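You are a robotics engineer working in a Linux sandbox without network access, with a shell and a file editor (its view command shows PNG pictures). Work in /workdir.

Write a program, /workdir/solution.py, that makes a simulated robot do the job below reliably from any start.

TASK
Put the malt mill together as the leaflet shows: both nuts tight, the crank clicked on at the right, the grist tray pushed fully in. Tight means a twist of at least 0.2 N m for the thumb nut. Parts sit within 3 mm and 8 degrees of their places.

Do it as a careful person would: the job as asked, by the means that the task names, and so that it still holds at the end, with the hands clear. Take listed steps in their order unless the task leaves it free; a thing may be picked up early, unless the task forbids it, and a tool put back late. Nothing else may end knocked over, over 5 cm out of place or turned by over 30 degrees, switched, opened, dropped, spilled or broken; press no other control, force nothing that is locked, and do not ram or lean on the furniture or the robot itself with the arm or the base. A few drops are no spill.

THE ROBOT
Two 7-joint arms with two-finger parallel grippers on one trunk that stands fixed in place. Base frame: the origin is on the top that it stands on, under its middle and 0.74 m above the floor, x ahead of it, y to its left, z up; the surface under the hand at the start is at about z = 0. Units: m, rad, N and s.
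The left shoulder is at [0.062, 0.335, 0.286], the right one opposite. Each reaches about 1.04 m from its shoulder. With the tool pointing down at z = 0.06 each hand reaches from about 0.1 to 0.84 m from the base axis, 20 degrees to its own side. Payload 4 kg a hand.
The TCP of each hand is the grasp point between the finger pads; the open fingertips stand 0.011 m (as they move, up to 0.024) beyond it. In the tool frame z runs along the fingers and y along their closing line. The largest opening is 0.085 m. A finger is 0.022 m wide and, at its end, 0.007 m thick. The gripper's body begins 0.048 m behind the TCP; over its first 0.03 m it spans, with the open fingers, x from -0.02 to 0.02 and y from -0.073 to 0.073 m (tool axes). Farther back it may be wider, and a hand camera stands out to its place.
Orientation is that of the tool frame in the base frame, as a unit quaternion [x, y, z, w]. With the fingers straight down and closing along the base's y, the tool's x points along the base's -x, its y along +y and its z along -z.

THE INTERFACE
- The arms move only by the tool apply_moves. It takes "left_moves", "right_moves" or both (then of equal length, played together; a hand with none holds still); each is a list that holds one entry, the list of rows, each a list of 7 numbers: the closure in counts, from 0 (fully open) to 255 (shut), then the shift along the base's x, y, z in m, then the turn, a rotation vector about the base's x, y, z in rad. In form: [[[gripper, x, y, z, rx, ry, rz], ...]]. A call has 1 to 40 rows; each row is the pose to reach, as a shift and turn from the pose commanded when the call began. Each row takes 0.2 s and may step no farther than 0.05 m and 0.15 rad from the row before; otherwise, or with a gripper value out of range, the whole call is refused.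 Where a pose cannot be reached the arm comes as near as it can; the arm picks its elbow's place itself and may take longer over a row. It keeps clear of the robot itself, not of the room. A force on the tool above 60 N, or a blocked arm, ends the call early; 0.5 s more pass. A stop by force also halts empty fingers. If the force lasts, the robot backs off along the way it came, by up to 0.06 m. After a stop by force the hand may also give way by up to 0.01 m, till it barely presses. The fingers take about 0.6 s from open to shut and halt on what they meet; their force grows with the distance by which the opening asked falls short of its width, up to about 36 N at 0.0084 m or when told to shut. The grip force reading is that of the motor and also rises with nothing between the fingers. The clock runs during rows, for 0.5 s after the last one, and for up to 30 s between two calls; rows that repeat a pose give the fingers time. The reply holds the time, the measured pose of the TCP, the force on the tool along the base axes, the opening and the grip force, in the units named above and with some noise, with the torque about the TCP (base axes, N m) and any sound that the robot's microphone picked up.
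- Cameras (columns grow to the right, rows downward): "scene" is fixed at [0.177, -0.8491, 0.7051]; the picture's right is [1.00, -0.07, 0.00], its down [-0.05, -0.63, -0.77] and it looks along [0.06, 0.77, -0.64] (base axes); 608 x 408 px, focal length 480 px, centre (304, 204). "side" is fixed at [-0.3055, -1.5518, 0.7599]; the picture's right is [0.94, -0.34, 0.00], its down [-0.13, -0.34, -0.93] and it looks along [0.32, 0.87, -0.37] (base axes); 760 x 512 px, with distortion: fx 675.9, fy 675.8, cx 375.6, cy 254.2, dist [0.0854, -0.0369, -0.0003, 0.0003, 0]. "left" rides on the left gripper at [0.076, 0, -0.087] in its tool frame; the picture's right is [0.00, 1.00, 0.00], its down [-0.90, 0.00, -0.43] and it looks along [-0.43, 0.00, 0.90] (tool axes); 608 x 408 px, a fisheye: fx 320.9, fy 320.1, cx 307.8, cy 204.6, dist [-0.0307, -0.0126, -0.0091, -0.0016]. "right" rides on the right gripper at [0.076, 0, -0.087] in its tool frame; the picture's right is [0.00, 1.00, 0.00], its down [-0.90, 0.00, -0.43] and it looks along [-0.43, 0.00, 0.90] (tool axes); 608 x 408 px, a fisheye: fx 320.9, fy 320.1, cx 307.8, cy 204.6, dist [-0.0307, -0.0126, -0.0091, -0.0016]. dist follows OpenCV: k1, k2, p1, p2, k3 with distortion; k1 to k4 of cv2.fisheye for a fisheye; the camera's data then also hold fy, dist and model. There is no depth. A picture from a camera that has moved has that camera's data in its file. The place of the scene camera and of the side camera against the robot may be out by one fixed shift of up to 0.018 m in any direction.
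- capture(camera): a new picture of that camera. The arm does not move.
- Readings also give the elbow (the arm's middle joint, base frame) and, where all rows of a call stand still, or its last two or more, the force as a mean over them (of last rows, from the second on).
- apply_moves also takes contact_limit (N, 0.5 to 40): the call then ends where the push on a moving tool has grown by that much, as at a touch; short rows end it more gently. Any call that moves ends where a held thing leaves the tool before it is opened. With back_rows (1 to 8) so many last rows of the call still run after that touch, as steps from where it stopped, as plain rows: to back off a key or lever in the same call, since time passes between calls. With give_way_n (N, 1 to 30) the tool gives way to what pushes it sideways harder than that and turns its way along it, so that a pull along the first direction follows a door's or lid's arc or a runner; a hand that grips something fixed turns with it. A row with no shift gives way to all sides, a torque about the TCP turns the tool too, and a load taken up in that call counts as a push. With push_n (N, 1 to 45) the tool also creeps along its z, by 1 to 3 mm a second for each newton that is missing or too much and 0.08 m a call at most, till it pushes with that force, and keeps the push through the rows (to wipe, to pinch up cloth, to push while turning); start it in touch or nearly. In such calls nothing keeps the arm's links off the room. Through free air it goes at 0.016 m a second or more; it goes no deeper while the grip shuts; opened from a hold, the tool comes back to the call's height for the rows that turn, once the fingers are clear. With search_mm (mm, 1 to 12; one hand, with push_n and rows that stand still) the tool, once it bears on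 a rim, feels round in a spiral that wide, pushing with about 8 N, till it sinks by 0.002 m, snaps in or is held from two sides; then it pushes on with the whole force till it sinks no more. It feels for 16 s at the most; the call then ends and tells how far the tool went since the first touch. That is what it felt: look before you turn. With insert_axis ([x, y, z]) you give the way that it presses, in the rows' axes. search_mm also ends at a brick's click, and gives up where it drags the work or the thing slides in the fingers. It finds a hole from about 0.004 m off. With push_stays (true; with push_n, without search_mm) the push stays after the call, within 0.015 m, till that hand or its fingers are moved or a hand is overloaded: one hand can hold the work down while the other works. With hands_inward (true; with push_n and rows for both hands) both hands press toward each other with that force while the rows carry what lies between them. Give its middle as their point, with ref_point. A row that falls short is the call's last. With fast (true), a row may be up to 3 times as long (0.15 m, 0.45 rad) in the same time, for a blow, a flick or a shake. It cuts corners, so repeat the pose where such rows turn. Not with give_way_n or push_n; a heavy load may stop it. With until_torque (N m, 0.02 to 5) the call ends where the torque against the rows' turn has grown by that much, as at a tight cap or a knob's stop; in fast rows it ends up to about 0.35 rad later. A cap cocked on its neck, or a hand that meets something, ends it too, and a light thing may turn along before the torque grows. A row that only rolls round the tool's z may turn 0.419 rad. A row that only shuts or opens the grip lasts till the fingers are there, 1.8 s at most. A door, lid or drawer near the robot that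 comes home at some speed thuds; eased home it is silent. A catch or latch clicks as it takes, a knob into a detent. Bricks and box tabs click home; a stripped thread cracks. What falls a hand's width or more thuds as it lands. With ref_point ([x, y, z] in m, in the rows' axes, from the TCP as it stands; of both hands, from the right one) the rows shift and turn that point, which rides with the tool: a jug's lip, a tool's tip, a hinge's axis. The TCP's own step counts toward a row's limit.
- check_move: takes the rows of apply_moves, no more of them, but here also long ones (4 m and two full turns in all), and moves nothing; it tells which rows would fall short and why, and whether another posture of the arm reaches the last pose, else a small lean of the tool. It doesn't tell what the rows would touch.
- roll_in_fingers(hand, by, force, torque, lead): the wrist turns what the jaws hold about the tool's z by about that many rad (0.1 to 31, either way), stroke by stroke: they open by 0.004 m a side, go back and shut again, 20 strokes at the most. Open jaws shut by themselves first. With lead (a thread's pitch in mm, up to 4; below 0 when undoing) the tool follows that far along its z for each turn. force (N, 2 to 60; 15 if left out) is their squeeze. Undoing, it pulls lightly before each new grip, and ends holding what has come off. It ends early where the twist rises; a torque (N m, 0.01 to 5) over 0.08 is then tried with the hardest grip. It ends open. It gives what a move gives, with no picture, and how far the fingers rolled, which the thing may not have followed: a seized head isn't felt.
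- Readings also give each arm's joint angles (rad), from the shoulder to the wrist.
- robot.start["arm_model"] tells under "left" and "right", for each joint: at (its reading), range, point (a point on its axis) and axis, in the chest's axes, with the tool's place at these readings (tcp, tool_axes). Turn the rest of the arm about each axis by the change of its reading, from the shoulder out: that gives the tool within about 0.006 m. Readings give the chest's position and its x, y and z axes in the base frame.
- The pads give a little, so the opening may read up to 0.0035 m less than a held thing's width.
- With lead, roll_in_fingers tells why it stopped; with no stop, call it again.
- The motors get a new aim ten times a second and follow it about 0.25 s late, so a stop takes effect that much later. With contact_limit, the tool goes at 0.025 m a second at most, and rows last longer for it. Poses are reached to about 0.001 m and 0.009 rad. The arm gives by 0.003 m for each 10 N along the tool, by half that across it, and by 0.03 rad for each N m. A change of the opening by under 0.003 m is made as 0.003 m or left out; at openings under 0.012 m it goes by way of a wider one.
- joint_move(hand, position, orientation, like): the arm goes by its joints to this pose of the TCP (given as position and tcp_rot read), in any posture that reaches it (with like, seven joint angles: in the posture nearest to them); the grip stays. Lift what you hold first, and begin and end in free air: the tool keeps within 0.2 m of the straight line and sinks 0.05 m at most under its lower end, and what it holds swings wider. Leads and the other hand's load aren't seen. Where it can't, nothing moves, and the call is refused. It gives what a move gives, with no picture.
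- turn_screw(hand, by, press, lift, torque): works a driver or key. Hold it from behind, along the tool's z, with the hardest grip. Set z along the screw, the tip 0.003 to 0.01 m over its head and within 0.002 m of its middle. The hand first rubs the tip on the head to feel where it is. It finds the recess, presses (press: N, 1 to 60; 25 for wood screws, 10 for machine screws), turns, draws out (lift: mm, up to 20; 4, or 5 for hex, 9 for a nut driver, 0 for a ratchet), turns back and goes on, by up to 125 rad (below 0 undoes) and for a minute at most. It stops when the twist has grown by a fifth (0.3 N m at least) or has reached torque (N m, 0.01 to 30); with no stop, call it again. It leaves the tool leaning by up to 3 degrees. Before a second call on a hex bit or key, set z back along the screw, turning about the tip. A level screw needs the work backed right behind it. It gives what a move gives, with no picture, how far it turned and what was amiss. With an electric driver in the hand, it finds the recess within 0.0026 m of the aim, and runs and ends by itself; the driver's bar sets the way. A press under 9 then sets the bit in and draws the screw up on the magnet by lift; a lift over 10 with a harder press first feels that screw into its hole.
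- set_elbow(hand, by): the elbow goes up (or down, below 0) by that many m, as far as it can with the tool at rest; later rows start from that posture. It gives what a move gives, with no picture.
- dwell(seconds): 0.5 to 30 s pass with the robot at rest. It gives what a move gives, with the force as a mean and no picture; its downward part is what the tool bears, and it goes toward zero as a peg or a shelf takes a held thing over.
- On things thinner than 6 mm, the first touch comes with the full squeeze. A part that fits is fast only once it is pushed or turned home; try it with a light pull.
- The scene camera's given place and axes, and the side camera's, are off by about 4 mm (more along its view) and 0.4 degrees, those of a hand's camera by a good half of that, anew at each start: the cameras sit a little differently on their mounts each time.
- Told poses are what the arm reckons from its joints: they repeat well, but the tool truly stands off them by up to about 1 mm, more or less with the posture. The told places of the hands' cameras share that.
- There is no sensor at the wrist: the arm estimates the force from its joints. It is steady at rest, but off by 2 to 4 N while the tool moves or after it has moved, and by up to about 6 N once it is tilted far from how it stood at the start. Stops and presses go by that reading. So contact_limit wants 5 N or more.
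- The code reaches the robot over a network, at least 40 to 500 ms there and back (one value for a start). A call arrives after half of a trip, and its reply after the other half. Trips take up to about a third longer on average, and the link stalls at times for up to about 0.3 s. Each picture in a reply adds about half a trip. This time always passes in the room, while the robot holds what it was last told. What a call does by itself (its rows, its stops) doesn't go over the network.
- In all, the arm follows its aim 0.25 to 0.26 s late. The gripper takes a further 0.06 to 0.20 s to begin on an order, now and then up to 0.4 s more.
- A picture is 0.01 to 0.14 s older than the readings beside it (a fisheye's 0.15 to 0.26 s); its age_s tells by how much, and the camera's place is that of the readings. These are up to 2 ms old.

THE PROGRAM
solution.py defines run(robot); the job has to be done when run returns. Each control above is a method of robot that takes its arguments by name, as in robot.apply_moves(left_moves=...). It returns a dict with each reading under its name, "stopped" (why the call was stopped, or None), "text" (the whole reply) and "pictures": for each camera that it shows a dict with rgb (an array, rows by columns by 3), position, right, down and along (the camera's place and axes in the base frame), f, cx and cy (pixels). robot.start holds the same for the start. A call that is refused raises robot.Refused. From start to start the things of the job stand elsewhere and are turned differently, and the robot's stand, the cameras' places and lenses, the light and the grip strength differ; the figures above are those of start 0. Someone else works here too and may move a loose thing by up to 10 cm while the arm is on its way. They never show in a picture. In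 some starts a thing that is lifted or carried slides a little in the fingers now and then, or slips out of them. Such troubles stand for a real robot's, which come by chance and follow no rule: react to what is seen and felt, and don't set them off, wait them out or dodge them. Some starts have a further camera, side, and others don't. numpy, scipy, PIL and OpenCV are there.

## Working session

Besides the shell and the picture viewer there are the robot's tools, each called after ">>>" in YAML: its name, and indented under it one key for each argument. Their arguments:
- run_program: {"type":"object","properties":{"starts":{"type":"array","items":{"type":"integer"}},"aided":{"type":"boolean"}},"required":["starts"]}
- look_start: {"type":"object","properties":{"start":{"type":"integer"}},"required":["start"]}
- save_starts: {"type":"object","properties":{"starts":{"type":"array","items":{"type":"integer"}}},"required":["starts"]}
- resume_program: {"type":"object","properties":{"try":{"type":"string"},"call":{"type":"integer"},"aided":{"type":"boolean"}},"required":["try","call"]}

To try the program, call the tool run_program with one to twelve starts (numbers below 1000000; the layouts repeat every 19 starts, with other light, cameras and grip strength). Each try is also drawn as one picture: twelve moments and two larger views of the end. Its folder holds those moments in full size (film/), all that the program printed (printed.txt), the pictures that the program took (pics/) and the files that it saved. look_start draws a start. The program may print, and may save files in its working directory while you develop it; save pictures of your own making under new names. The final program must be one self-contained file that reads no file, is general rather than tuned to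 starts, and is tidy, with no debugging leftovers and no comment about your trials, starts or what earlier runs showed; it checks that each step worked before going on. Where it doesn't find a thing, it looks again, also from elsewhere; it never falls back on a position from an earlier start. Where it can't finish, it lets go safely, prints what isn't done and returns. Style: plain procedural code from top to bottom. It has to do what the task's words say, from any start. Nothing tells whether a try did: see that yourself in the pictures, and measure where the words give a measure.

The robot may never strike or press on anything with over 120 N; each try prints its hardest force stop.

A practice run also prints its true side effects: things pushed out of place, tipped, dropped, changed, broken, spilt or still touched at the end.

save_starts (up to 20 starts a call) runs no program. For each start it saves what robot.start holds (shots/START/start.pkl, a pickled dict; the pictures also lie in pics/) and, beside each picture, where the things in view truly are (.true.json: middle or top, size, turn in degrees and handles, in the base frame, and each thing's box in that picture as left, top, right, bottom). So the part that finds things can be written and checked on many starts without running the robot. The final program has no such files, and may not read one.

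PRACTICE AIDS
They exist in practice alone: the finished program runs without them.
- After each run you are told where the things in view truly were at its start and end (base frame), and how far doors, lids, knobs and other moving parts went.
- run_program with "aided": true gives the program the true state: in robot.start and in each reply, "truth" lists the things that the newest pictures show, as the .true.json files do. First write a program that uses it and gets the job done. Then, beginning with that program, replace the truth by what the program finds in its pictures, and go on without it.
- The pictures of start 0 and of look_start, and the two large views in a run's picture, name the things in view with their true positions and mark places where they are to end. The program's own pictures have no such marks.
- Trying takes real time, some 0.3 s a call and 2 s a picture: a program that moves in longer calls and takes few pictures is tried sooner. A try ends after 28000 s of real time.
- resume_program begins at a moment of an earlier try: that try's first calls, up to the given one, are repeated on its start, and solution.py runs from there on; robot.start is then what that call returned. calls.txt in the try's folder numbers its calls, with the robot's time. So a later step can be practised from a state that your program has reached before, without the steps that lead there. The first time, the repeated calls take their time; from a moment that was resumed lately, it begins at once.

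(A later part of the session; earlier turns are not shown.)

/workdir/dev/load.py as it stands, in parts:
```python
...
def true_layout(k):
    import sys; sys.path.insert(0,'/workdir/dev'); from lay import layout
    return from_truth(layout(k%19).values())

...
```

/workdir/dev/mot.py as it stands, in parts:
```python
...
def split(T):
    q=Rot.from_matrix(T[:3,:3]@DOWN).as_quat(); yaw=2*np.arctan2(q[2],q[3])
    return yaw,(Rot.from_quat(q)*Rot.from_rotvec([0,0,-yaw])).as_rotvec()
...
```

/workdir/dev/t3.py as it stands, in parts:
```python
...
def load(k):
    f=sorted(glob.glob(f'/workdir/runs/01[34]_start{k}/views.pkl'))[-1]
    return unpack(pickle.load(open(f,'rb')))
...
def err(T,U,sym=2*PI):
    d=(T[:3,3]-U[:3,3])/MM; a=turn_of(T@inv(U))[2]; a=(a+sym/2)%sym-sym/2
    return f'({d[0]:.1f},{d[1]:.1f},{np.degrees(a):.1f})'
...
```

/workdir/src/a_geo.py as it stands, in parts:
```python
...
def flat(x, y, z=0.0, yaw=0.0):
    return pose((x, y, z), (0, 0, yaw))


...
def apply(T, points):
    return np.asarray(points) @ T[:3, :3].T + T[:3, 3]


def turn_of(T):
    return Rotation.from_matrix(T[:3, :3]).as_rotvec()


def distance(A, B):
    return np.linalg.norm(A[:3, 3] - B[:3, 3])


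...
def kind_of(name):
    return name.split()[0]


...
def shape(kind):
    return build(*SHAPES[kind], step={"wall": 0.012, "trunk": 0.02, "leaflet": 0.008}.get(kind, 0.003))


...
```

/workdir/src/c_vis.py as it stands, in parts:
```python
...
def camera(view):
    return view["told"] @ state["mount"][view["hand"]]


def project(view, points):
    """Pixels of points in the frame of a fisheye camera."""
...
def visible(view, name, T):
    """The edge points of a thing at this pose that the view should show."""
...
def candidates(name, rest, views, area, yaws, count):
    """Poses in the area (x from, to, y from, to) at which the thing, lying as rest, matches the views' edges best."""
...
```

```bash
cd /workdir && cat src/d_plan.py dev/load.py solution.py dev/t3.py dev/t1.py
```

```text
# ---------------------------------------------------------------- choosing a hand and a grasp

def grasp(at, yaw, width, spare, beyond, pitch=0.0, roll=0.0, cost=0.0):
    """A way to hold a part: the fingers close on this width at a point of it, their tips reaching beyond that point.

    They come and go spare wider than the part. Lengths in mm."""
    T = aim(np.array(at) * MM, yaw, pitch, roll) @ flat(0, 0, beyond * MM - fingertip(width * MM))
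    return {"tool": T, "width": width * MM, "open": round(width + spare), "cost": cost + abs(pitch) + abs(roll)}


def grasps(kind):
    """The ways to hold a part, in its own frame."""
    quarter, half, around = (PI / 2, -PI / 2), (0, PI), np.arange(12) * PI / 6
    leans = (0, 0.2, -0.2, 0.4, -0.4, 0.6, -0.6)
    if kind == "roller":
        return [grasp((0, 0, 0), yaw, 34, 20, 9, pitch) for yaw, pitch in product(quarter, leans[:5])]
    if kind == "plate":
        return [grasp((0, 0, 50), yaw, 40, 18, 8, pitch) for yaw, pitch in product(half, leans)]
    if kind == "cap":
        return ([grasp((0, 0, 9), yaw, 62, 14, 6.8 - 4 * abs(pitch), pitch) for yaw, pitch in product(quarter, leans)]
                + [grasp((0, 0, 9), yaw, 18, 18, 6.8 - 4 * abs(pitch), pitch, cost=1) for yaw, pitch in product(half, leans)])
    if kind == "nut":
        return [grasp((0, 0, 9), yaw, 25, 18, 6.5 - 4 * abs(pitch), pitch) for yaw, pitch in product(around, leans)]
    if kind == "hopper":
        return ([grasp((x, 0, 76), yaw, 2, 20, 10, pitch) for x, yaw, pitch in product((44, -44), quarter, leans)]
                + [grasp((0, y, 77), yaw, 2, 20, 9, pitch, cost=0.3) for y, yaw, pitch in product((61, -61), half, leans)])
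    if kind == "guard":
        return [grasp((0, 0, 20), yaw, 16, 22, 9, pitch) for yaw, pitch in product(around, leans)]
    if kind == "crank":
        return [grasp((60, -42, 0), yaw, 21.4, 18, 5.5, pitch, roll)
                for yaw, pitch, roll in product(quarter, leans, (0, 0.2, -0.2))]
    return ([grasp((-58, 0, 25), yaw, 8, 20, 11, pitch) for yaw, pitch in product(half, leans[:5])]
            + [grasp((0, 0, 30), yaw, 58.4, 18, 12, pitch, cost=0.3) for yaw, pitch in product(half, leans)]
            + [grasp((x, 0, 32), yaw, 2.5, 20, 10, pitch, cost=0.5) for x, yaw, pitch in product((44,), quarter, leans)])


def hand_fits(name, T, width_mm):
    """Whether the hand at this pose, and on its way down to it, is clear of the table and of all other things."""
    body = hand_shape(width_mm)
    return (apply(T, body["skin"])[:, 2].min() > 0.8 * MM
            and all(clearance(body, raised(T, by), [name]) > 0.8 * MM for by in (0, 0.025, 0.06)))


def choose(name, goals, ways=None):
    """The easiest hand, grasp and goal for taking a part to one of these poses, or None."""
    options = []
    for hand, way in product(SIDE, ways or grasps(kind_of(name))):
        take = things[name] @ way["tool"]
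        cost = way["cost"] + strain(hand, take) + strain(hand, raised(take, 0.06)) + 0.05 * (hand != state["busy"])
        if cost < np.inf and take[2, 2] < -0.6:
            options += [(cost + strain(hand, goal @ way["tool"]) + extra, hand, way, goal) for goal, extra in goals]
    for cost, hand, way, goal in sorted(options, key=lambda option: option[0]):
        take, put = things[name] @ way["tool"], goal @ way["tool"]
        if cost == np.inf:
            break
        if not (hand_fits(name, take, way["open"]) and hand_fits(name, put, round(way["width"] / MM) + 4)):
            continue
        there = route(hand, tool(hand), take, twist=twist_now(hand))
        back = there and route(hand, take, put, (name, way["tool"]))
        if back and feasible(hand, there + back):
            return hand, way, goal
    return None


def free_spots(name):
    """Poses on the table, well away from all other things, to which a part may be shifted for a better grasp."""
    body, z = shape(kind_of(name)), things[name][2, 3]
    spots = [(flat(x, y, z, yaw), abs(y) + abs(x - 0.3) + abs(yaw) / 10)
             for x, y, yaw in product((0.22, 0.3, 0.38, 0.46), np.arange(-0.24, 0.25, 0.06), (0, PI / 2, -PI / 2))]
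    return [(T, cost) for T, cost in spots
            if distance(T, things[name]) > 0.06 and clearance(body, T, [name]) > 0.035]
import glob,pickle,time
for _f in sorted(glob.glob('/workdir/src/[a-z]_*.py')): exec(compile(open(_f).read(),_f,'exec'))
np.set_printoptions(precision=4, suppress=True, linewidth=200)
def brief(h,tag=''):
    r=state['readings']; print(tag,h[0],'t',r['t'],'p',r[h+'_position'],'tw',round(twist_now(h),1),round(polar(h,tool(h))[3],1),'F',r[h+'_force'],'T',r[h+'_ft_torque'],'w',r[h+'_width'],'q',np.round(r[h+'_joint angles'],1),(r['stopped'] or '')[:90],r.pop('heard',''))
def where(name):
    r=state['robot'].capture(camera='scene'); print('   truth',name,[(t['centre'],t['yaw'],t['tilt'],t['foot_top_z']) for t in r.get('truth',[]) if name in t['name']])
SHOTS=[]
def shot(h,name=None):
    r=state['robot'].capture(camera=h); p=r['pictures'][h]
    SHOTS.append((name,h,p,{k:v for k,v in {**state['readings'],**r}.items() if k not in('pictures','text')}))
def dump(name='shots.pkl'): pickle.dump(SHOTS,open(name,'wb'))
def begin(robot):
    state.update(robot=robot,readings=dict(robot.start),closure={h:float(np.clip(255*(1-robot.start[h+'_width']/0.0853),0,255)) for h in SIDE},busy='right',mount={h:np.eye(4) for h in SIDE})
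def from_truth(L):
    out={}; D=np.radians
    for t in L:
        x,y,z=t['centre']; a=D(t['yaw']); n=t['name'].split()[-1]
        if n=='roller': out[n]=flat(x,y+0.0115,0.0225); out['cradle']=flat(x,y+0.0115); out['frame']=flat(x-0.049,y+0.2605); out['wall']=out['frame']; out['trunk']=np.eye(4)
        if n=='plate': out[n]=flat(x,y,0.004); out['rack']=flat(x,y)
        if n in('cap','nut'):
            k=n+' 1' if n+' 1' not in out else n+' 2'; out[k]=flat(x,y,0,a+PI/2)
        if n in('hopper','guard'): out[n]=flat(x,y,0,a+PI/2)
        if n=='crank': out[n]=flat(x,y,0.011,a)@flat(-0.030,0.0315)
        if n=='tray': out[n]=flat(x,y,0,a+PI/2)@flat(0.0115,0)
        if n=='leaflet' and y>-0.25: out[n]=flat(x,y,0,a+PI/2)@flat(-0.0965,0)
    return out
def true_layout(k):
    import sys; sys.path.insert(0,'/workdir/dev'); from lay import layout
    return from_truth(layout(k%19).values())

def pack(views): return [{k:v for k,v in w.items() if k!='image'} for w in views]
def unpack(views):
    for v in views: v['image']=cv2.GaussianBlur(v['rgb'].astype(np.float32),(0,0),0.6)
    return views
def draw(view,items,scale=2,gamma=1.0):
    im=cv2.resize(view['rgb'][:,:,::-1],None,fx=scale,fy=scale,interpolation=cv2.INTER_CUBIC)
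    im=(255*(im/255.)**gamma).astype(np.uint8)
    for name,T in items:
        i=visible(view,name,T)
        for u,v in (project(view,apply(inv(camera(view))@T,shape(kind_of(name))['points'][i]))+0.5)*scale-0.5:
            cv2.circle(im,(int(u*16),int(v*16)),14,(0,255,0),-1,cv2.LINE_AA,4)
    return im[::-1,::-1].copy()
def start_no():
    import os; return int(os.getcwd().split('start')[-1])
exec(open('/workdir/dev/load.py').read())
def run(robot):
    begin(robot); L=true_layout(start_no()); things['trunk']=np.eye(4); V=[]; t0=time.time()
    for h in ('right','left'):
        b,r,z,tw=polar(h,tool(h),twist_now(h))[:4]
        move(h,from_polar(h,b,min(r,0.36),0.42,tw,0,0))
        if h=='right': by_joints(h,from_polar(h,0.95*SIDE[h],0.33,0.40,0.5,0,0))
    for h,s in SIDE.items():
        if 'frame' in things: things.pop('frame'); things.pop('leaflet')
        for i,(x,y) in enumerate(((0.34,0.34),(0.42,0.15),(0.25,-0.03))):
            T=aim((x,y*s,0.36),s*PI/2)
            if i==0: by_joints(h,raised(T,0.02))
            move(h,T); V.append(look(h))
        things['frame']=L['frame']; things['leaflet']=L['leaflet']
        for yaw in (0,2.1,4.2):
            T=things['frame']@flat(0,0,0,s*yaw)@aim((0.014,0,0.175)); travel(h,T); V.append(look(h))
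        park(h)
    pickle.dump(pack(V),open('views.pkl','wb')); print('real',time.time()-t0)
exec(open('/workdir/dev/load.py').read())
import sys
def load(k):
    f=sorted(glob.glob(f'/workdir/runs/01[34]_start{k}/views.pkl'))[-1]
    return unpack(pickle.load(open(f,'rb')))
LY=[5*MM,5*MM,0,0,0,0.1]
def err(T,U,sym=2*PI):
    d=(T[:3,3]-U[:3,3])/MM; a=turn_of(T@inv(U))[2]; a=(a+sym/2)%sym-sym/2
    return f'({d[0]:.1f},{d[1]:.1f},{np.degrees(a):.1f})'
if __name__=='__main__':
  for k in [int(a) for a in sys.argv[1:]]:
    V=load(k); L=true_layout(k); things.clear(); things['trunk']=np.eye(4); state['mount']={h:np.eye(4) for h in SIDE}; t=time.time()
    C=candidates('frame',np.eye(4),V[:3],(0.2,0.5,-0.22,0.22),np.linspace(-0.1,0.1,3),3)
    R=[fit('frame',V[:3],T,LY) for T,s in C]
    print(k,'frame',[(err(T,L['frame']),round(s,2),round(b,2)) for (_,s),(T,b) in zip(C,R)])
    things['frame']=max(R,key=lambda r:r[1])[0]; x,y=things['frame'][:2,3]
    C=candidates('leaflet',np.eye(4),V[:3],(x+0.06,x+0.25,y-0.25,y+0.25),np.linspace(-0.2,0.2,21),3)
    R=[fit('leaflet',V[:3],T,[0.02,0.02,0,0,0,0.05],(12,9,6,4,3)) for T,s in C]
    print('  leaflet',[(err(T0,L['leaflet']),err(T,L['leaflet']),round(s,2),round(b,2)) for (T0,s),(T,b) in zip(C,R)])
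    things['leaflet']=max(R,key=lambda r:r[1])[0]
    Fs={}
    for h,W in (('left',V[1:6]),('right',V[7:12])):
        b=calibrate(h,W); Fs[h]=things['frame']; M=state['mount'][h]; print('  cal',h,round(b,2),(M[:3,3]/MM).round(2),(turn_of(M)/MM).round(1),err(things['frame'],L['frame']),round(things['frame'][2,3]/MM,2))
    print('  t',round(time.time()-t,1))
    pickle.dump((dict(things),state['mount']),open(f'/workdir/dev/cal{k}.pkl','wb'))
exec(open('/workdir/dev/load.py').read())
t=time.time()
for k in SHAPES: m=shape(k); print(k,len(m['points']),end='; ')
print(len(hand_shape(40)['skin']),time.time()-t)
feasible=lambda h,p:True
for k in range(19):
    things.clear(); things.update(true_layout(k)); F=things['frame']
    rd={}
    for h in SIDE:
        T=from_polar(h,0.95*SIDE[h],0.33,0.40,0.5,0,0); rd[h+'_position']=T[:3,3]; rd[h+'_tcp_rot']=Rotation.from_matrix(T[:3,:3]).as_quat(); rd[h+'_width']=0.05; rd[h+'_joint angles']=[0,0,0,0,0,1.5,0.5]
    state.update(readings=rd,busy='right'); t=time.time(); out=[]
    S=lambda x,y,z,yaws:[(F@flat(x*MM,y*MM,z*MM,a),0) for a in yaws]
    for name,goals in [('roller',S(0,0,91.5,[0])),('plate',S(21,0,68,[0,PI])),('cap 1',S(0,40,98,[0,PI])),('cap 2',S(0,-40,98,[0,PI])),('nut 1',S(-21,40,116,np.arange(8)*PI/4)),('nut 2',S(-21,-40,116,np.arange(8)*PI/4)),('hopper',S(21,0,110,[0,PI])),('guard',S(21,0,174,[0,PI])),('crank',[(F@pose((0,-0.0556,0.0915),(0,a,0)),abs(a)/2) for a in (0,0.2,-0.2)]),('tray',S(-27,0,4,[0]))]:
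        c=choose(name,goals)
        if not c:
            c2=choose(name,free_spots(name))
            if c2:
                things[name]=c2[2]; c=choose(name,goals); out.append(f"[shift {c2[0][0]}{c2[1]['cost']:.1f} {c2[2][:2,3].round(2)}]")
        out.append(f"{name}:"+(f"{c[0][0]}{c[1]['cost']:.1f}" if c else 'NONE'))
        things[name]=c[2] if c else goals[0][0]
    print(k,' '.join(out),round(time.time()-t,1))
```

```bash
cd /workdir && ls runs/012_start10 runs/012_start10/film | head -40; cat dev/lay.py; sed -i 's/,(12,9,6,4,3))/,14)/; s/np.linspace(-0.2,0.2,21),3)/np.linspace(-0.2,0.2,21),12)/' dev/t3.py; sed -i "s/print('  leaflet',\[.*/print('  leaflet',[(err(T,L['leaflet']),round(b,2)) for T,b in sorted(R,key=lambda r:-r[1])[:3]])/" dev/t3.py; python3 dev/t3.py 10 19 20 21 22 23 24 25 26 27
```

```text
runs/012_start10:
calls.txt
film
film.png
pics
printed.txt
shots.pkl
solution.py

runs/012_start10/film:
00_755s.png
01_788s.png
02_791s.png
03_820s.png
04_847s.png
05_852s.png
06_852s.png
07_855s.png
08_863s.png
09_865s.png
10_867s.png
11_881s.png
import json,glob,numpy as np,pickle
def layout(k):
    out={}
    for f in glob.glob(f'/workdir/shots/{k}/pics/*.true.json'):
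        d=json.load(open(f))
        L=d if isinstance(d,list) else d.get('things',d)
        for t in L:
            p=t['centre']
            out[(t['name'],tuple(p))]=t
    return out
if __name__=='__main__':
    for k in range(19):
        L=layout(k)
        print(k,' '.join(f"{n.split()[-1]}({p[0]*1000:.0f},{p[1]*1000:.0f},{t.get('yaw',0):.0f})" for (n,p),t in sorted(L.items()) if n.split()[-1] in('hopper','guard','nut','cap','plate','crank','roller','tray','leaflet')))
10 frame [('(-1.4,-0.5,0.1)', np.float32(0.4), 0.52), ('(10.7,-0.6,0.6)', np.float32(0.24), 0.24), ('(-1.4,17.5,0.1)', np.float32(0.21), 0.19)]
  leaflet [('(0.0,-1.9,0.5)', 0.43), ('(-3.1,-41.5,0.5)', 0.42), ('(-2.7,-37.6,0.5)', 0.4)]
  cal left 0.53 [-0.37  0.   -1.53] [-4.4 -2.2  6.4] (-0.7,-0.2,-0.3) -0.0
  cal right 0.56 [-0.24 -0.13  2.49] [-0.8 -0.   2.3] (-0.8,1.0,-0.0) 0.0
  t 1.3
19 frame [('(4.6,-0.8,0.4)', np.float32(0.36), 0.5), ('(3.8,16.7,-0.0)', np.float32(0.23), 0.19), ('(-19.4,-1.1,0.0)', np.float32(0.19), 0.2)]
  leaflet [('(7.7,-3.1,0.0)', 0.41), ('(0.0,-4.8,2.2)', 0.36), ('(6.0,107.2,0.1)', 0.32)]
  cal left 0.58 [ 2.27 -1.29  5.26] [-4.2 -0.5  2.6] (0.6,1.2,-0.1) 0.01
  cal right 0.54 [ 0.26 -1.07  0.69] [-5.7  4.2 -0.9] (0.4,-0.3,0.1) 0.01
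  t 1.2
20 frame [('(-1.9,-2.1,-0.0)', np.float32(0.42), 0.5), ('(10.7,-2.3,0.0)', np.float32(0.19), 0.21), ('(-176.5,-155.3,0.6)', np.float32(0.19), 0.15)]
  leaflet [('(-26.1,-0.0,-0.5)', 0.24), ('(-7.9,107.4,0.2)', 0.21), ('(-19.1,76.5,0.2)', 0.21)]
  cal left 0.54 [-1.83 -0.04 -0.63] [-3.8 -0.2  1.3] (0.0,-0.9,-0.2) -0.0
  cal right 0.55 [0.41 1.84 3.81] [-2.2 -1.  -0. ] (-0.6,-0.2,-0.0) 0.0
  t 1.3
21 frame [('(4.4,-2.1,-0.1)', np.float32(0.38), 0.54), ('(3.9,15.4,0.4)', np.float32(0.22), 0.25), ('(3.9,-19.7,0.0)', np.float32(0.19), 0.25)]
  leaflet [('(7.5,-5.9,0.2)', 0.49), ('(7.1,0.1,0.9)', 0.44), ('(7.1,0.0,1.0)', 0.44)]
  cal left 0.56 [1.67 0.81 1.18] [-1.8  5.3 -2.9] (0.6,0.2,-0.0) 0.0
  cal right 0.53 [-0.6   0.39  1.69] [ 0.7  0.4 -2.9] (-1.1,-0.1,0.0) 0.01
  t 1.3
22 frame [('(-2.2,-2.1,-0.1)', np.float32(0.39), 0.4), ('(-12.2,-2.3,-3.1)', np.float32(0.19), 0.18), ('(-30.3,-2.6,0.2)', np.float32(0.19), 0.16)]
  leaflet [('(-2.3,-1.1,0.2)', 0.51), ('(-2.3,-1.1,0.2)', 0.51), ('(-2.9,-42.9,0.2)', 0.34)]
  cal left 0.53 [-0.9   2.55 -3.98] [-1.2 -2.6  1.6] (-0.1,-0.5,-0.0) -0.01
  cal right 0.54 [-0.73  1.42  0.16] [0.7 4.9 5.7] (-2.1,0.7,-0.2) -0.01
  t 1.4
23 frame [('(1.4,2.4,0.3)', np.float32(0.39), 0.47), ('(1.6,20.3,-0.3)', np.float32(0.18), 0.21), ('(13.1,2.5,0.7)', np.float32(0.18), 0.19)]
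  leaflet [('(-1.7,-2.0,2.5)', 0.35), ('(-2.9,-2.9,2.6)', 0.34), ('(5.6,6.3,0.6)', 0.32)]
  cal left 0.52 [-0.98 -1.65  1.75] [0.5 3.9 0.8] (0.4,1.0,0.1) 0.0
  cal right 0.52 [ 0.13 -1.29  1.62] [-4.7  0.9 -5. ] (0.5,-0.5,-0.1) 0.0
  t 1.3
24 frame [('(-0.7,-0.1,-0.5)', np.float32(0.39), 0.49), ('(-2.0,-80.3,-1.5)', np.float32(0.19), 0.28), ('(12.6,-0.3,-0.5)', np.float32(0.18), 0.24)]
  leaflet [('(2.8,-2.4,0.4)', 0.43), ('(2.8,-2.5,0.4)', 0.43), ('(2.9,-1.3,0.5)', 0.4)]
  cal left 0.56 [-0.92 -2.06  2.87] [-3.3  1.  -6.3] (0.0,0.6,0.0) 0.01
  cal right 0.57 [ 0.29 -1.11 -2.7 ] [-3.8  0.7 -2.5] (0.6,1.2,-0.1) 0.01
  t 1.3
25 frame [('(1.0,2.9,-0.3)', np.float32(0.38), 0.43), ('(1.0,20.2,-0.4)', np.float32(0.25), 0.21), ('(0.8,-14.1,-0.2)', np.float32(0.18), 0.22)]
  leaflet [('(-3.6,-105.3,0.2)', 0.66), ('(1.5,1.2,0.2)', 0.49), ('(1.5,1.1,0.2)', 0.49)]
  cal left 0.56 [ 0.32 -2.3  -5.72] [-2.3  4.9 -3.7] (0.2,0.4,0.0) -0.0
  cal right 0.59 [ 3.    2.22 -2.73] [-2.4 -2.5  3.4] (0.7,0.5,-0.1) -0.01
  t 1.3
26 frame [('(1.5,-0.5,0.2)', np.float32(0.38), 0.58), ('(2.0,17.0,-0.1)', np.float32(0.24), 0.28), ('(10.1,-0.6,0.4)', np.float32(0.18), 0.29)]
  leaflet [('(3.8,-1.5,0.2)', 0.44), ('(3.8,-1.6,0.2)', 0.44), ('(4.1,-12.6,0.2)', 0.36)]
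  cal left 0.59 [-1.23 -0.9   0.01] [-3.   4.2  5. ] (0.4,-0.5,-0.1) 0.0
  cal right 0.52 [-1.89 -1.85  1.59] [-7.2 -0.4  1.7] (-0.0,0.6,-0.0) 0.0
  t 1.3
27 frame [('(0.3,0.6,0.2)', np.float32(0.37), 0.47), ('(0.8,27.5,-0.7)', np.float32(0.23), 0.15), ('(0.4,-17.5,0.4)', np.float32(0.22), 0.23)]
  leaflet [('(3.3,-2.4,0.8)', 0.32), ('(-6.2,-7.1,3.6)', 0.27), ('(-7.6,-12.0,4.7)', 0.24)]
  cal left 0.54 [-0.87 -1.78  3.74] [-0.1  1.4  1.5] (0.5,0.1,0.0) 0.0
  cal right 0.52 [ 1.01 -2.51  3.88] [-0.8  3.5  2.9] (-0.4,1.0,-0.0) 0.01
  t 1.4
```

View /workdir/start0/pics/000_scene.png

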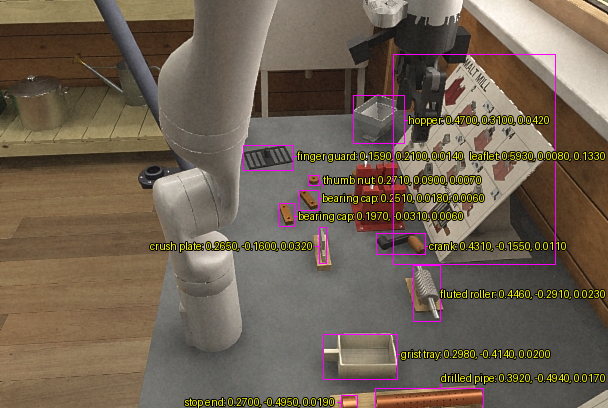

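```bash
cd /workdir && cat > dev/t5.py <<'EOF'
exec(open('/workdir/dev/load.py').read())
for k in range(19):
    L=true_layout(k); F=L['frame']
    print(k,'F',(F[:2,3]/MM).round(),' '.join(f"{n}({(T[0,3]-F[0,3])/MM:.0f},{(T[1,3]-F[1,3])/MM:.0f},{np.degrees(turn_of(T)[2]):.0f})" for n,T in L.items() if n not in('frame','wall','trunk','cradle','rack')))
EOF
python3 dev/t5.py
cat > dev/t6.py <<'EOF'
exec(open('/workdir/dev/t3.py').read().split("if __name__")[0])
V=load(int(sys.argv[1]))
im=np.vstack([np.hstack([V[i]['rgb'][::-1,::-1,::-1] for i in r]) for r in ((0,1,2),(6,7,8))])
cv2.imwrite('/workdir/pics/v.png',im)
EOF
python3 dev/t6.py 20
```

```text
0 F [397. -30.] roller(49,-249,0) plate(-132,-130,0) cap 1(-200,-1,-78) cap 2(-146,48,112) hopper(73,340,137) guard(-238,240,-77) tray(-88,-384,-4) nut 1(-126,120,138) nut 2(-16,136,-128) crank(-4,-104,18) leaflet(100,37,1)
1 F [397.  70.] roller(49,-249,0) plate(-132,-130,0) cap 1(-201,-100,-179) cap 2(-23,156,8) hopper(-41,336,40) guard(-314,109,126) tray(-23,-260,95) nut 1(-86,166,178) nut 2(-131,-20,-133) crank(-189,-204,9) leaflet(109,58,-6)
2 F [397.  20.] roller(49,-249,0) plate(-132,-130,0) cap 1(-196,298,0) cap 2(-151,-33,125) hopper(161,248,-17) guard(4,267,86) tray(-112,-346,25) nut 1(-87,133,-140) nut 2(58,116,33) crank(-58,-147,-15) leaflet(133,-63,-3)
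3 F [397.  70.] roller(49,-249,0) plate(-132,-130,0) cap 1(-159,192,-136) cap 2(-27,113,27) hopper(-243,83,-174) guard(-54,352,40) tray(-40,-336,99) nut 1(57,218,-167) nut 2(-2,190,123) crank(-221,-85,-34) leaflet(108,-53,-1)
4 F [397.  70.] roller(49,-249,0) plate(-132,-130,0) cap 1(161,296,82) cap 2(-37,-108,165) hopper(-88,94,-80) guard(-211,362,14) tray(-277,-202,-85) nut 1(-182,190,0) nut 2(-240,90,3) crank(-73,-193,-22) leaflet(135,-82,2)
5 F [397.  70.] roller(49,-249,0) plate(-132,-130,0) cap 1(-145,-7,26) cap 2(-88,73,-125) hopper(26,324,-152) guard(-208,246,44) tray(-157,-279,-164) nut 1(-94,175,-102) nut 2(57,104,160) crank(-35,-88,8) leaflet(120,58,0)
6 F [397.  20.] roller(49,-249,0) plate(-132,-130,0) cap 1(-6,-149,-11) cap 2(-250,68,-111) hopper(13,198,17) guard(11,356,11) tray(-35,-343,75) nut 1(-86,132,-44) nut 2(-95,50,158) crank(-187,-220,1) leaflet(133,-44,-3)
7 F [347.  20.] roller(49,-249,0) plate(-132,-130,0) cap 1(-186,283,-6) cap 2(-76,122,-77) hopper(144,342,51) guard(-188,7,-21) tray(-172,-371,-85) nut 1(68,111,-128) nut 2(-8,125,-52) crank(-77,-117,36) leaflet(135,-5,1)
8 F [297.  20.] roller(49,-249,0) plate(-132,-130,0) cap 1(-166,-4,161) cap 2(-34,-130,-175) hopper(-12,300,-89) guard(18,193,-95) tray(-5,-386,-2) nut 1(-106,144,132) nut 2(-137,58,-52) crank(-69,-197,-21) leaflet(121,-17,-1)
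9 F [397. -30.] roller(49,-249,0) plate(-132,-130,0) cap 1(-162,-53,-173) cap 2(-127,57,-130) hopper(138,296,-148) guard(-95,341,25) tray(-224,-335,-122) nut 1(-126,170,143) nut 2(-33,123,174) crank(-81,-152,-12) leaflet(115,-65,4)
10 F [347. -81.] roller(49,-249,0) plate(-132,-129,0) cap 1(-113,402,82) cap 2(-63,50,-107) hopper(15,248,-16) guard(-160,170,-3) tray(176,-310,-98) nut 1(56,104,-121) nut 2(-140,2,-65) crank(-64,-190,-39) leaflet(120,44,-5)
11 F [397. -30.] roller(49,-249,0) plate(-132,-130,0) cap 1(-131,-43,112) cap 2(-128,360,-175) hopper(147,354,-31) guard(-99,189,11) tray(-81,-297,180) nut 1(-252,165,45) nut 2(-253,18,-96) crank(-81,-94,20) leaflet(120,-23,-1)
12 F [347.  20.] roller(49,-249,0) plate(-132,-130,0) cap 1(-263,155,-47) cap 2(-106,18,-6) hopper(96,300,-133) guard(-63,362,-86) tray(-57,-353,175) nut 1(-84,205,-165) nut 2(47,148,77) crank(-143,-207,-16) leaflet(114,-66,1)
13 F [397. -30.] roller(49,-249,0) plate(-132,-130,0) cap 1(-104,106,-115) cap 2(-254,15,-60) hopper(36,350,-159) guard(-232,247,-105) tray(-75,-385,-85) nut 1(-72,196,80) nut 2(33,128,-165) crank(-206,-232,31) leaflet(129,63,2)
14 F [397.  70.] roller(49,-249,0) plate(-132,-130,0) cap 1(-122,23,113) cap 2(46,-136,-59) hopper(147,360,98) guard(-279,88,-72) tray(-156,-380,-123) nut 1(-76,212,173) nut 2(-50,139,32) crank(-111,-210,17) leaflet(133,-14,-2)
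15 F [397.  70.] roller(49,-249,0) plate(-132,-130,0) cap 1(-109,22,91) cap 2(-51,114,-160) hopper(92,356,121) guard(-84,272,110) tray(-121,-300,-42) nut 1(-224,184,176) nut 2(-274,71,117) crank(-69,-151,4) leaflet(94,42,-4)
16 F [397. -30.] roller(49,-249,0) plate(-132,-130,0) cap 1(87,208,174) cap 2(-166,-55,94) hopper(-58,318,86) guard(-194,134,83) tray(-183,-350,5) nut 1(-120,52,33) nut 2(-95,-7,90) crank(-133,-214,5) leaflet(98,-93,3)
17 F [397. -30.] roller(49,-249,0) plate(-132,-130,0) cap 1(-139,70,72) cap 2(15,-138,82) hopper(118,294,-141) guard(-219,194,-110) tray(-133,-372,-143) nut 1(-173,5,52) nut 2(-40,104,99) crank(-257,-190,34) leaflet(118,-13,0)
18 F [347. -81.] roller(49,-249,0) plate(-132,-129,0) cap 1(-177,-35,16) cap 2(6,-129,76) hopper(127,334,-150) guard(-51,192,-168) tray(3,-370,2) nut 1(-118,46,-88) nut 2(-146,142,-79) crank(-132,-213,9) leaflet(128,-21,-1)
```

View /workdir/pics/v.png

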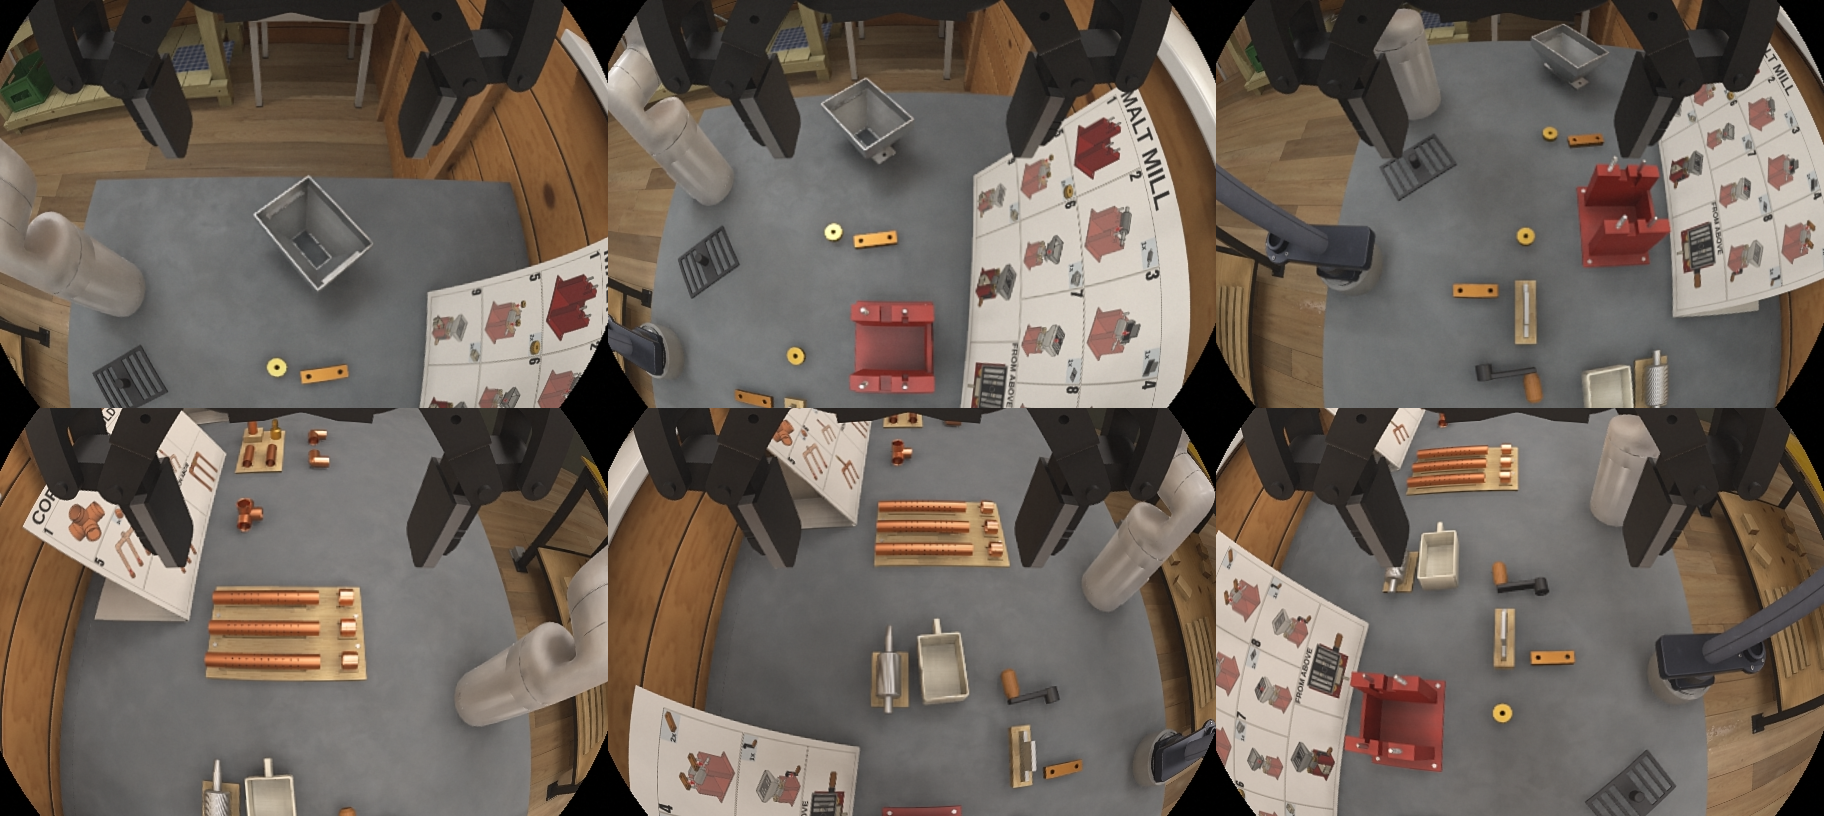

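```bash
cd /workdir && cat > dev/t7.py <<'EOF'
exec(open('/workdir/dev/t3.py').read().split("if __name__")[0])
REST={'roller':0.0225,'plate':0.004,'crank':0.011}
SYM={'nut':0.01,'cap':PI,'hopper':PI,'guard':PI,'plate':PI}
def colour(name,views,T):
    body=shape(kind_of(name)); out=[]
    for v in views:
        i=visible(v,name,T)
        if len(i)>10:
            P=body['points'][i]; P=P[P[:,2]>body['high'][2]-0.004]
            if len(P)<3: continue
            c=P.mean(0); P=c+(P-c)*0.7
            px=project(v,apply(inv(camera(v))@T,P)).round().astype(int); out.append(np.median(v['rgb'][px[:,1],px[:,0]],0))
    return np.median(out,0).astype(int) if out else None
for k in [int(a) for a in sys.argv[1:]]:
    V=load(k); L=true_layout(k); things.clear(); th,state['mount']=pickle.load(open(f'/workdir/dev/cal{k}.pkl','rb')); things.update(th); t=time.time()
    S=V[:3]+V[6:9]; x,y=things['frame'][:2,3]
    C=candidates('leaflet',np.eye(4),S,(x+0.06,x+0.2,y-0.2,y+0.2),np.linspace(-0.2,0.2,21),12)
    R=[fit('leaflet',S,T,[0.02,0.02,0,0,0,0.05],14) for T,s in C]
    print(k,'leaflet',[(err(T,L['leaflet']),round(b,2)) for T,b in sorted(R,key=lambda r:-r[1])[:3]],round(time.time()-t,1))
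    things['leaflet']=max(R,key=lambda r:r[1])[0]
    for name in ('hopper','tray','guard','roller','plate','crank','cap 1','cap 2','nut 1','nut 2'):
        kd=kind_of(name); t=time.time(); sym=SYM.get(kd,2*PI)
        C=candidates(name,flat(0,0,REST.get(kd,0)),S,(0.04,0.62,y-0.43,y+0.45),np.arange(0,sym,0.1),5)
        R=[(*fit(name,S,T,[5*MM,5*MM,0,0,0,0.1]),s) for T,s in C]
        def e(T):
            U=min((U for n,U in L.items() if kind_of(n)==kd),key=lambda U:distance(U,T)); return err(T,U,sym)
        R.sort(key=lambda r:-r[1]*r[2])
        print('   ',name,' | '.join(f"{e(T)} s{s:.2f} b{b:.2f}"+(f" {colour(name,S,T)}" if kd in('cap','nut') else '') for T,b,s in R[:3]),round(time.time()-t,1))
        things[name]=R[0][0]
EOF
python3 dev/t7.py 10 19 20 21 22
```

```text
10 leaflet [('(0.7,1.2,0.5)', 0.35), ('(0.6,1.4,0.3)', 0.35), ('(0.8,-5.0,-0.1)', 0.32)] 0.7
    hopper (-0.6,-0.2,0.3) s0.64 b0.53 | (3.9,15.7,0.4) s0.44 b0.35 | (-2.8,-8.0,0.4) s0.43 b0.33 0.9
    tray (-0.1,-0.5,1.2) s0.52 b0.54 | (-7.2,0.4,-168.1) s0.31 b0.28 | (-146.6,-123.3,99.5) s0.25 b0.23 0.6
    guard (-0.7,0.7,-0.2) s0.65 b0.52 | (-1.5,-14.4,-0.2) s0.47 b0.37 | (-0.3,0.7,-0.2) s0.35 b0.50 0.8
    roller (-1.6,0.4,0.6) s0.53 b0.47 | (-27.7,-186.4,-90.3) s0.36 b0.28 | (-47.4,-181.7,90.2) s0.37 b0.27 0.6
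    plate (-0.9,0.6,-0.0) s0.56 b0.55 | (11.1,7.4,-0.1) s0.57 b0.37 | (11.0,-7.9,-0.0) s0.49 b0.34 0.4
    crank (-0.7,0.6,-0.2) s0.61 b0.57 | (9.7,2.0,-8.2) s0.43 b0.32 | (-120.8,404.5,35.2) s0.41 b0.25 0.7
    cap 1 (-0.3,-0.4,-0.2) s0.61 b0.71 [235 180  97] | (-0.8,0.7,-0.1) s0.62 b0.66 [237 163  79] | (93.0,-305.5,17.6) s0.46 b0.44 [201 159 109] 0.5
    cap 2 (-0.3,-0.4,-0.2) s0.61 b0.71 [235 180  97] | (-0.8,0.7,-0.1) s0.62 b0.66 [237 163  79] | (93.0,-305.5,17.6) s0.46 b0.44 [201 159 109] 0.5
    nut 1 (-1.0,0.8,0.0) s0.67 b0.76 [254 234 124] | (-1.2,0.3,-0.0) s0.70 b0.65 [203 149  61] | (82.5,67.2,-0.1) s0.35 b0.39 [189 137  70] 0.3
    nut 2 (-1.0,0.8,0.0) s0.67 b0.76 [254 234 124] | (-1.2,0.3,-0.0) s0.70 b0.65 [203 149  61] | (82.5,67.2,-0.1) s0.35 b0.39 [189 137  70] 0.3
19 leaflet [('(2.4,0.8,-0.3)', 0.41), ('(2.4,0.8,-0.3)', 0.41), ('(-1.9,1.9,-2.1)', 0.29)] 0.7
    hopper (0.9,0.9,0.3) s0.52 b0.57 | (14.6,15.6,0.2) s0.31 b0.36 | (-10.5,-11.6,0.4) s0.34 b0.33 0.9
    tray (0.9,-1.9,-0.4) s0.50 b0.45 | (1.2,10.7,3.4) s0.36 b0.25 | (-136.0,623.8,107.3) s0.28 b0.23 0.7
    guard (1.1,1.0,0.1) s0.69 b0.58 | (15.9,4.4,0.0) s0.50 b0.42 | (-13.7,-2.5,0.1) s0.45 b0.42 0.8
    roller (0.4,-0.9,2.0) s0.43 b0.42 | (-125.5,-181.7,83.3) s0.31 b0.29 | (-98.6,-181.8,83.6) s0.31 b0.24 0.7
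    plate (0.5,-0.9,0.4) s0.54 b0.55 | (-10.7,7.0,0.1) s0.52 b0.42 | (178.2,-136.2,2.9) s0.50 b0.41 0.5
    crank (-0.2,-0.1,-0.3) s0.61 b0.49 | (-263.8,302.2,85.7) s0.41 b0.32 | (-196.9,378.6,-95.6) s0.39 b0.32 0.7
    cap 1 (1.0,-0.1,-0.7) s0.64 b0.59 [211 147  74] | (1.0,-0.5,-0.5) s0.63 b0.61 [201 138  70] | (-41.2,196.7,-9.2) s0.51 b0.38 [84 82 80] 0.5
    cap 2 (1.1,-0.1,-0.9) s0.64 b0.60 [211 147  74] | (1.0,-0.5,-0.5) s0.63 b0.61 [201 138  70] | (-41.2,196.7,-9.2) s0.51 b0.38 [84 82 80] 0.5
    nut 1 (0.2,0.2,0.3) s0.68 b0.66 [232 212 119] | (0.2,0.2,-0.2) s0.66 b0.67 [225 179  78] | (-11.2,-91.3,-0.2) s0.39 b0.30 [196 141  72] 0.4
    nut 2 (0.2,0.2,-0.2) s0.66 b0.67 [225 179  78] | (0.2,0.1,0.2) s0.68 b0.65 [232 212 119] | (-11.2,-91.3,-0.2) s0.39 b0.30 [196 141  72] 0.4
20 leaflet [('(-15.9,-0.1,0.2)', 0.34), ('(-15.9,-0.1,0.2)', 0.33), ('(-20.9,8.1,1.7)', 0.25)] 0.7
    hopper (1.2,-0.6,-0.6) s0.57 b0.48 | (-8.6,12.7,-2.0) s0.43 b0.34 | (12.7,-14.8,-0.7) s0.33 b0.29 0.9
    tray (-1.5,-0.5,-0.6) s0.55 b0.54 | (-2.6,15.1,179.1) s0.35 b0.29 | (53.2,23.0,1.9) s0.30 b0.25 0.8
    guard (0.4,-0.5,-0.1) s0.69 b0.57 | (12.8,8.3,-0.0) s0.50 b0.42 | (-11.8,-9.5,-0.1) s0.40 b0.42 0.9
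    roller (-1.7,-1.3,-2.0) s0.49 b0.38 | (-23.0,-33.0,-175.1) s0.36 b0.24 | (-69.8,-184.9,91.3) s0.37 b0.21 0.8
    plate (-0.0,-1.2,0.1) s0.59 b0.55 | (80.7,-136.9,4.3) s0.58 b0.42 | (150.7,-115.6,-0.2) s0.59 b0.36 0.5
    crank (-0.6,-0.3,-0.6) s0.61 b0.50 | (5.9,8.8,-8.8) s0.43 b0.30 | (209.9,-24.9,-99.3) s0.41 b0.30 0.7
    cap 1 (-0.4,-0.8,-0.0) s0.69 b0.66 [176 123  65] | (0.3,-1.4,-0.6) s0.60 b0.71 [208 148  76] | (73.5,-29.0,88.9) s0.47 b0.43 [142 124  93] 0.5
    cap 2 (-0.3,-0.8,-0.0) s0.69 b0.66 [176 123  65] | (0.3,-1.4,-0.6) s0.60 b0.71 [208 148  76] | (73.5,-29.0,88.9) s0.47 b0.43 [142 124  93] 0.5
    nut 1 (0.1,-1.3,-0.0) s0.70 b0.73 [225 184  80] | (0.7,-1.0,-0.3) s0.63 b0.72 [238 217 123] | (44.5,-14.5,-0.2) s0.35 b0.35 [210 154  75] 0.4
    nut 2 (0.1,-1.3,-0.0) s0.70 b0.73 [225 184  80] | (0.7,-1.0,-0.3) s0.63 b0.72 [238 217 123] | (44.5,-14.5,-0.2) s0.35 b0.35 [210 154  75] 0.4
21 leaflet [('(1.7,-1.2,0.3)', 0.47), ('(1.7,-1.2,0.3)', 0.47), ('(1.7,-1.2,0.3)', 0.47)] 0.7
    hopper (0.3,-0.2,0.0) s0.51 b0.61 | (4.1,12.0,-0.1) s0.36 b0.42 | (-3.9,-13.6,-0.2) s0.38 b0.35 0.9
    tray (-1.6,-1.1,-0.2) s0.51 b0.54 | (-6.6,10.0,11.2) s0.34 b0.26 | (300.1,592.9,-123.7) s0.26 b0.25 0.8
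    guard (0.2,-0.8,-0.5) s0.62 b0.57 | (15.3,-1.9,-0.4) s0.45 b0.45 | (-14.9,0.3,-0.5) s0.38 b0.43 0.9
    roller (-1.8,-1.6,-0.6) s0.47 b0.41 | (-85.6,-184.4,92.1) s0.35 b0.22 | (-67.7,-184.5,91.6) s0.36 b0.20 0.8
    plate (-0.6,-0.6,0.5) s0.57 b0.49 | (155.6,-116.2,-0.6) s0.54 b0.36 | (14.8,16.0,1.2) s0.52 b0.26 0.5
    crank (-0.8,0.0,-0.6) s0.57 b0.49 | (-100.9,-173.0,39.8) s0.40 b0.28 | (13.7,7.7,-12.5) s0.40 b0.27 0.8
    cap 1 (0.5,-0.5,-0.5) s0.56 b0.71 [255 220 131] | (0.3,-0.1,-0.9) s0.67 b0.57 [241 169  87] | (180.8,-227.2,-35.8) s0.48 b0.42 [194 157 116] 0.5
    cap 2 (0.5,-0.5,-0.5) s0.56 b0.71 [255 220 131] | (0.3,-0.1,-0.9) s0.67 b0.57 [241 169  87] | (180.8,-227.2,-35.8) s0.48 b0.42 [194 157 116] 0.5
    nut 1 (0.0,0.1,-0.2) s0.67 b0.69 [241 194  95] | (0.4,0.1,0.0) s0.65 b0.62 [192 146  70] | (26.6,-291.7,0.1) s0.35 b0.38 [69 65 62] 0.4
    nut 2 (-0.0,0.0,0.2) s0.67 b0.69 [241 194  95] | (0.4,0.1,0.0) s0.65 b0.62 [192 146  70] | (26.6,-291.7,0.1) s0.35 b0.38 [69 65 62] 0.4
22 leaflet [('(0.1,-0.8,-0.2)', 0.35), ('(0.0,-0.7,-0.2)', 0.35), ('(0.1,-0.6,-0.1)', 0.34)] 0.8
    hopper (-0.2,-0.6,-0.1) s0.57 b0.52 | (-2.1,14.7,-0.1) s0.39 b0.36 | (-0.1,-7.2,-1.0) s0.38 b0.36 1.0
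    tray (-2.0,2.8,-0.9) s0.53 b0.54 | (-4.3,18.8,178.6) s0.33 b0.31 | (-9.0,671.4,-69.3) s0.27 b0.18 0.7
    guard (-0.3,-1.1,-0.1) s0.63 b0.58 | (9.4,-12.9,-0.1) s0.39 b0.42 | (-10.0,10.4,-0.2) s0.37 b0.43 0.8
    roller (-2.9,0.5,-1.3) s0.48 b0.38 | (-57.7,-180.5,90.0) s0.34 b0.26 | (-35.9,-180.8,-89.3) s0.34 b0.23 0.7
    plate (-1.3,1.2,-0.2) s0.57 b0.48 | (155.0,-114.8,0.2) s0.59 b0.37 | (111.0,433.2,-49.7) s0.56 b0.27 0.5
    crank (-3.2,0.8,0.5) s0.62 b0.40 | (-4.0,0.7,1.1) s0.45 b0.39 | (221.0,410.5,-106.9) s0.43 b0.35 0.7
    cap 1 (-0.2,-1.0,0.1) s0.57 b0.69 [236 165  81] | (-0.9,-1.0,-0.3) s0.63 b0.55 [212 148  73] | (141.8,125.1,-4.1) s0.49 b0.38 [80 78 74] 0.5
    cap 2 (-0.2,-1.0,0.1) s0.57 b0.69 [236 165  81] | (-0.9,-1.0,-0.3) s0.63 b0.55 [212 148  73] | (141.8,125.1,-4.1) s0.49 b0.38 [80 78 74] 0.5
    nut 1 (0.2,-0.8,-0.1) s0.66 b0.70 [245 204  96] | (-0.0,-1.1,0.0) s0.49 b0.67 [229 185  85] | (-43.0,-87.9,0.3) s0.37 b0.35 [189 139  70] 0.3
    nut 2 (0.2,-0.8,-0.1) s0.66 b0.70 [245 204  96] | (-0.0,-1.1,0.0) s0.49 b0.67 [229 185  85] | (-43.0,-87.9,0.3) s0.37 b0.35 [189 139  70] 0.3
```

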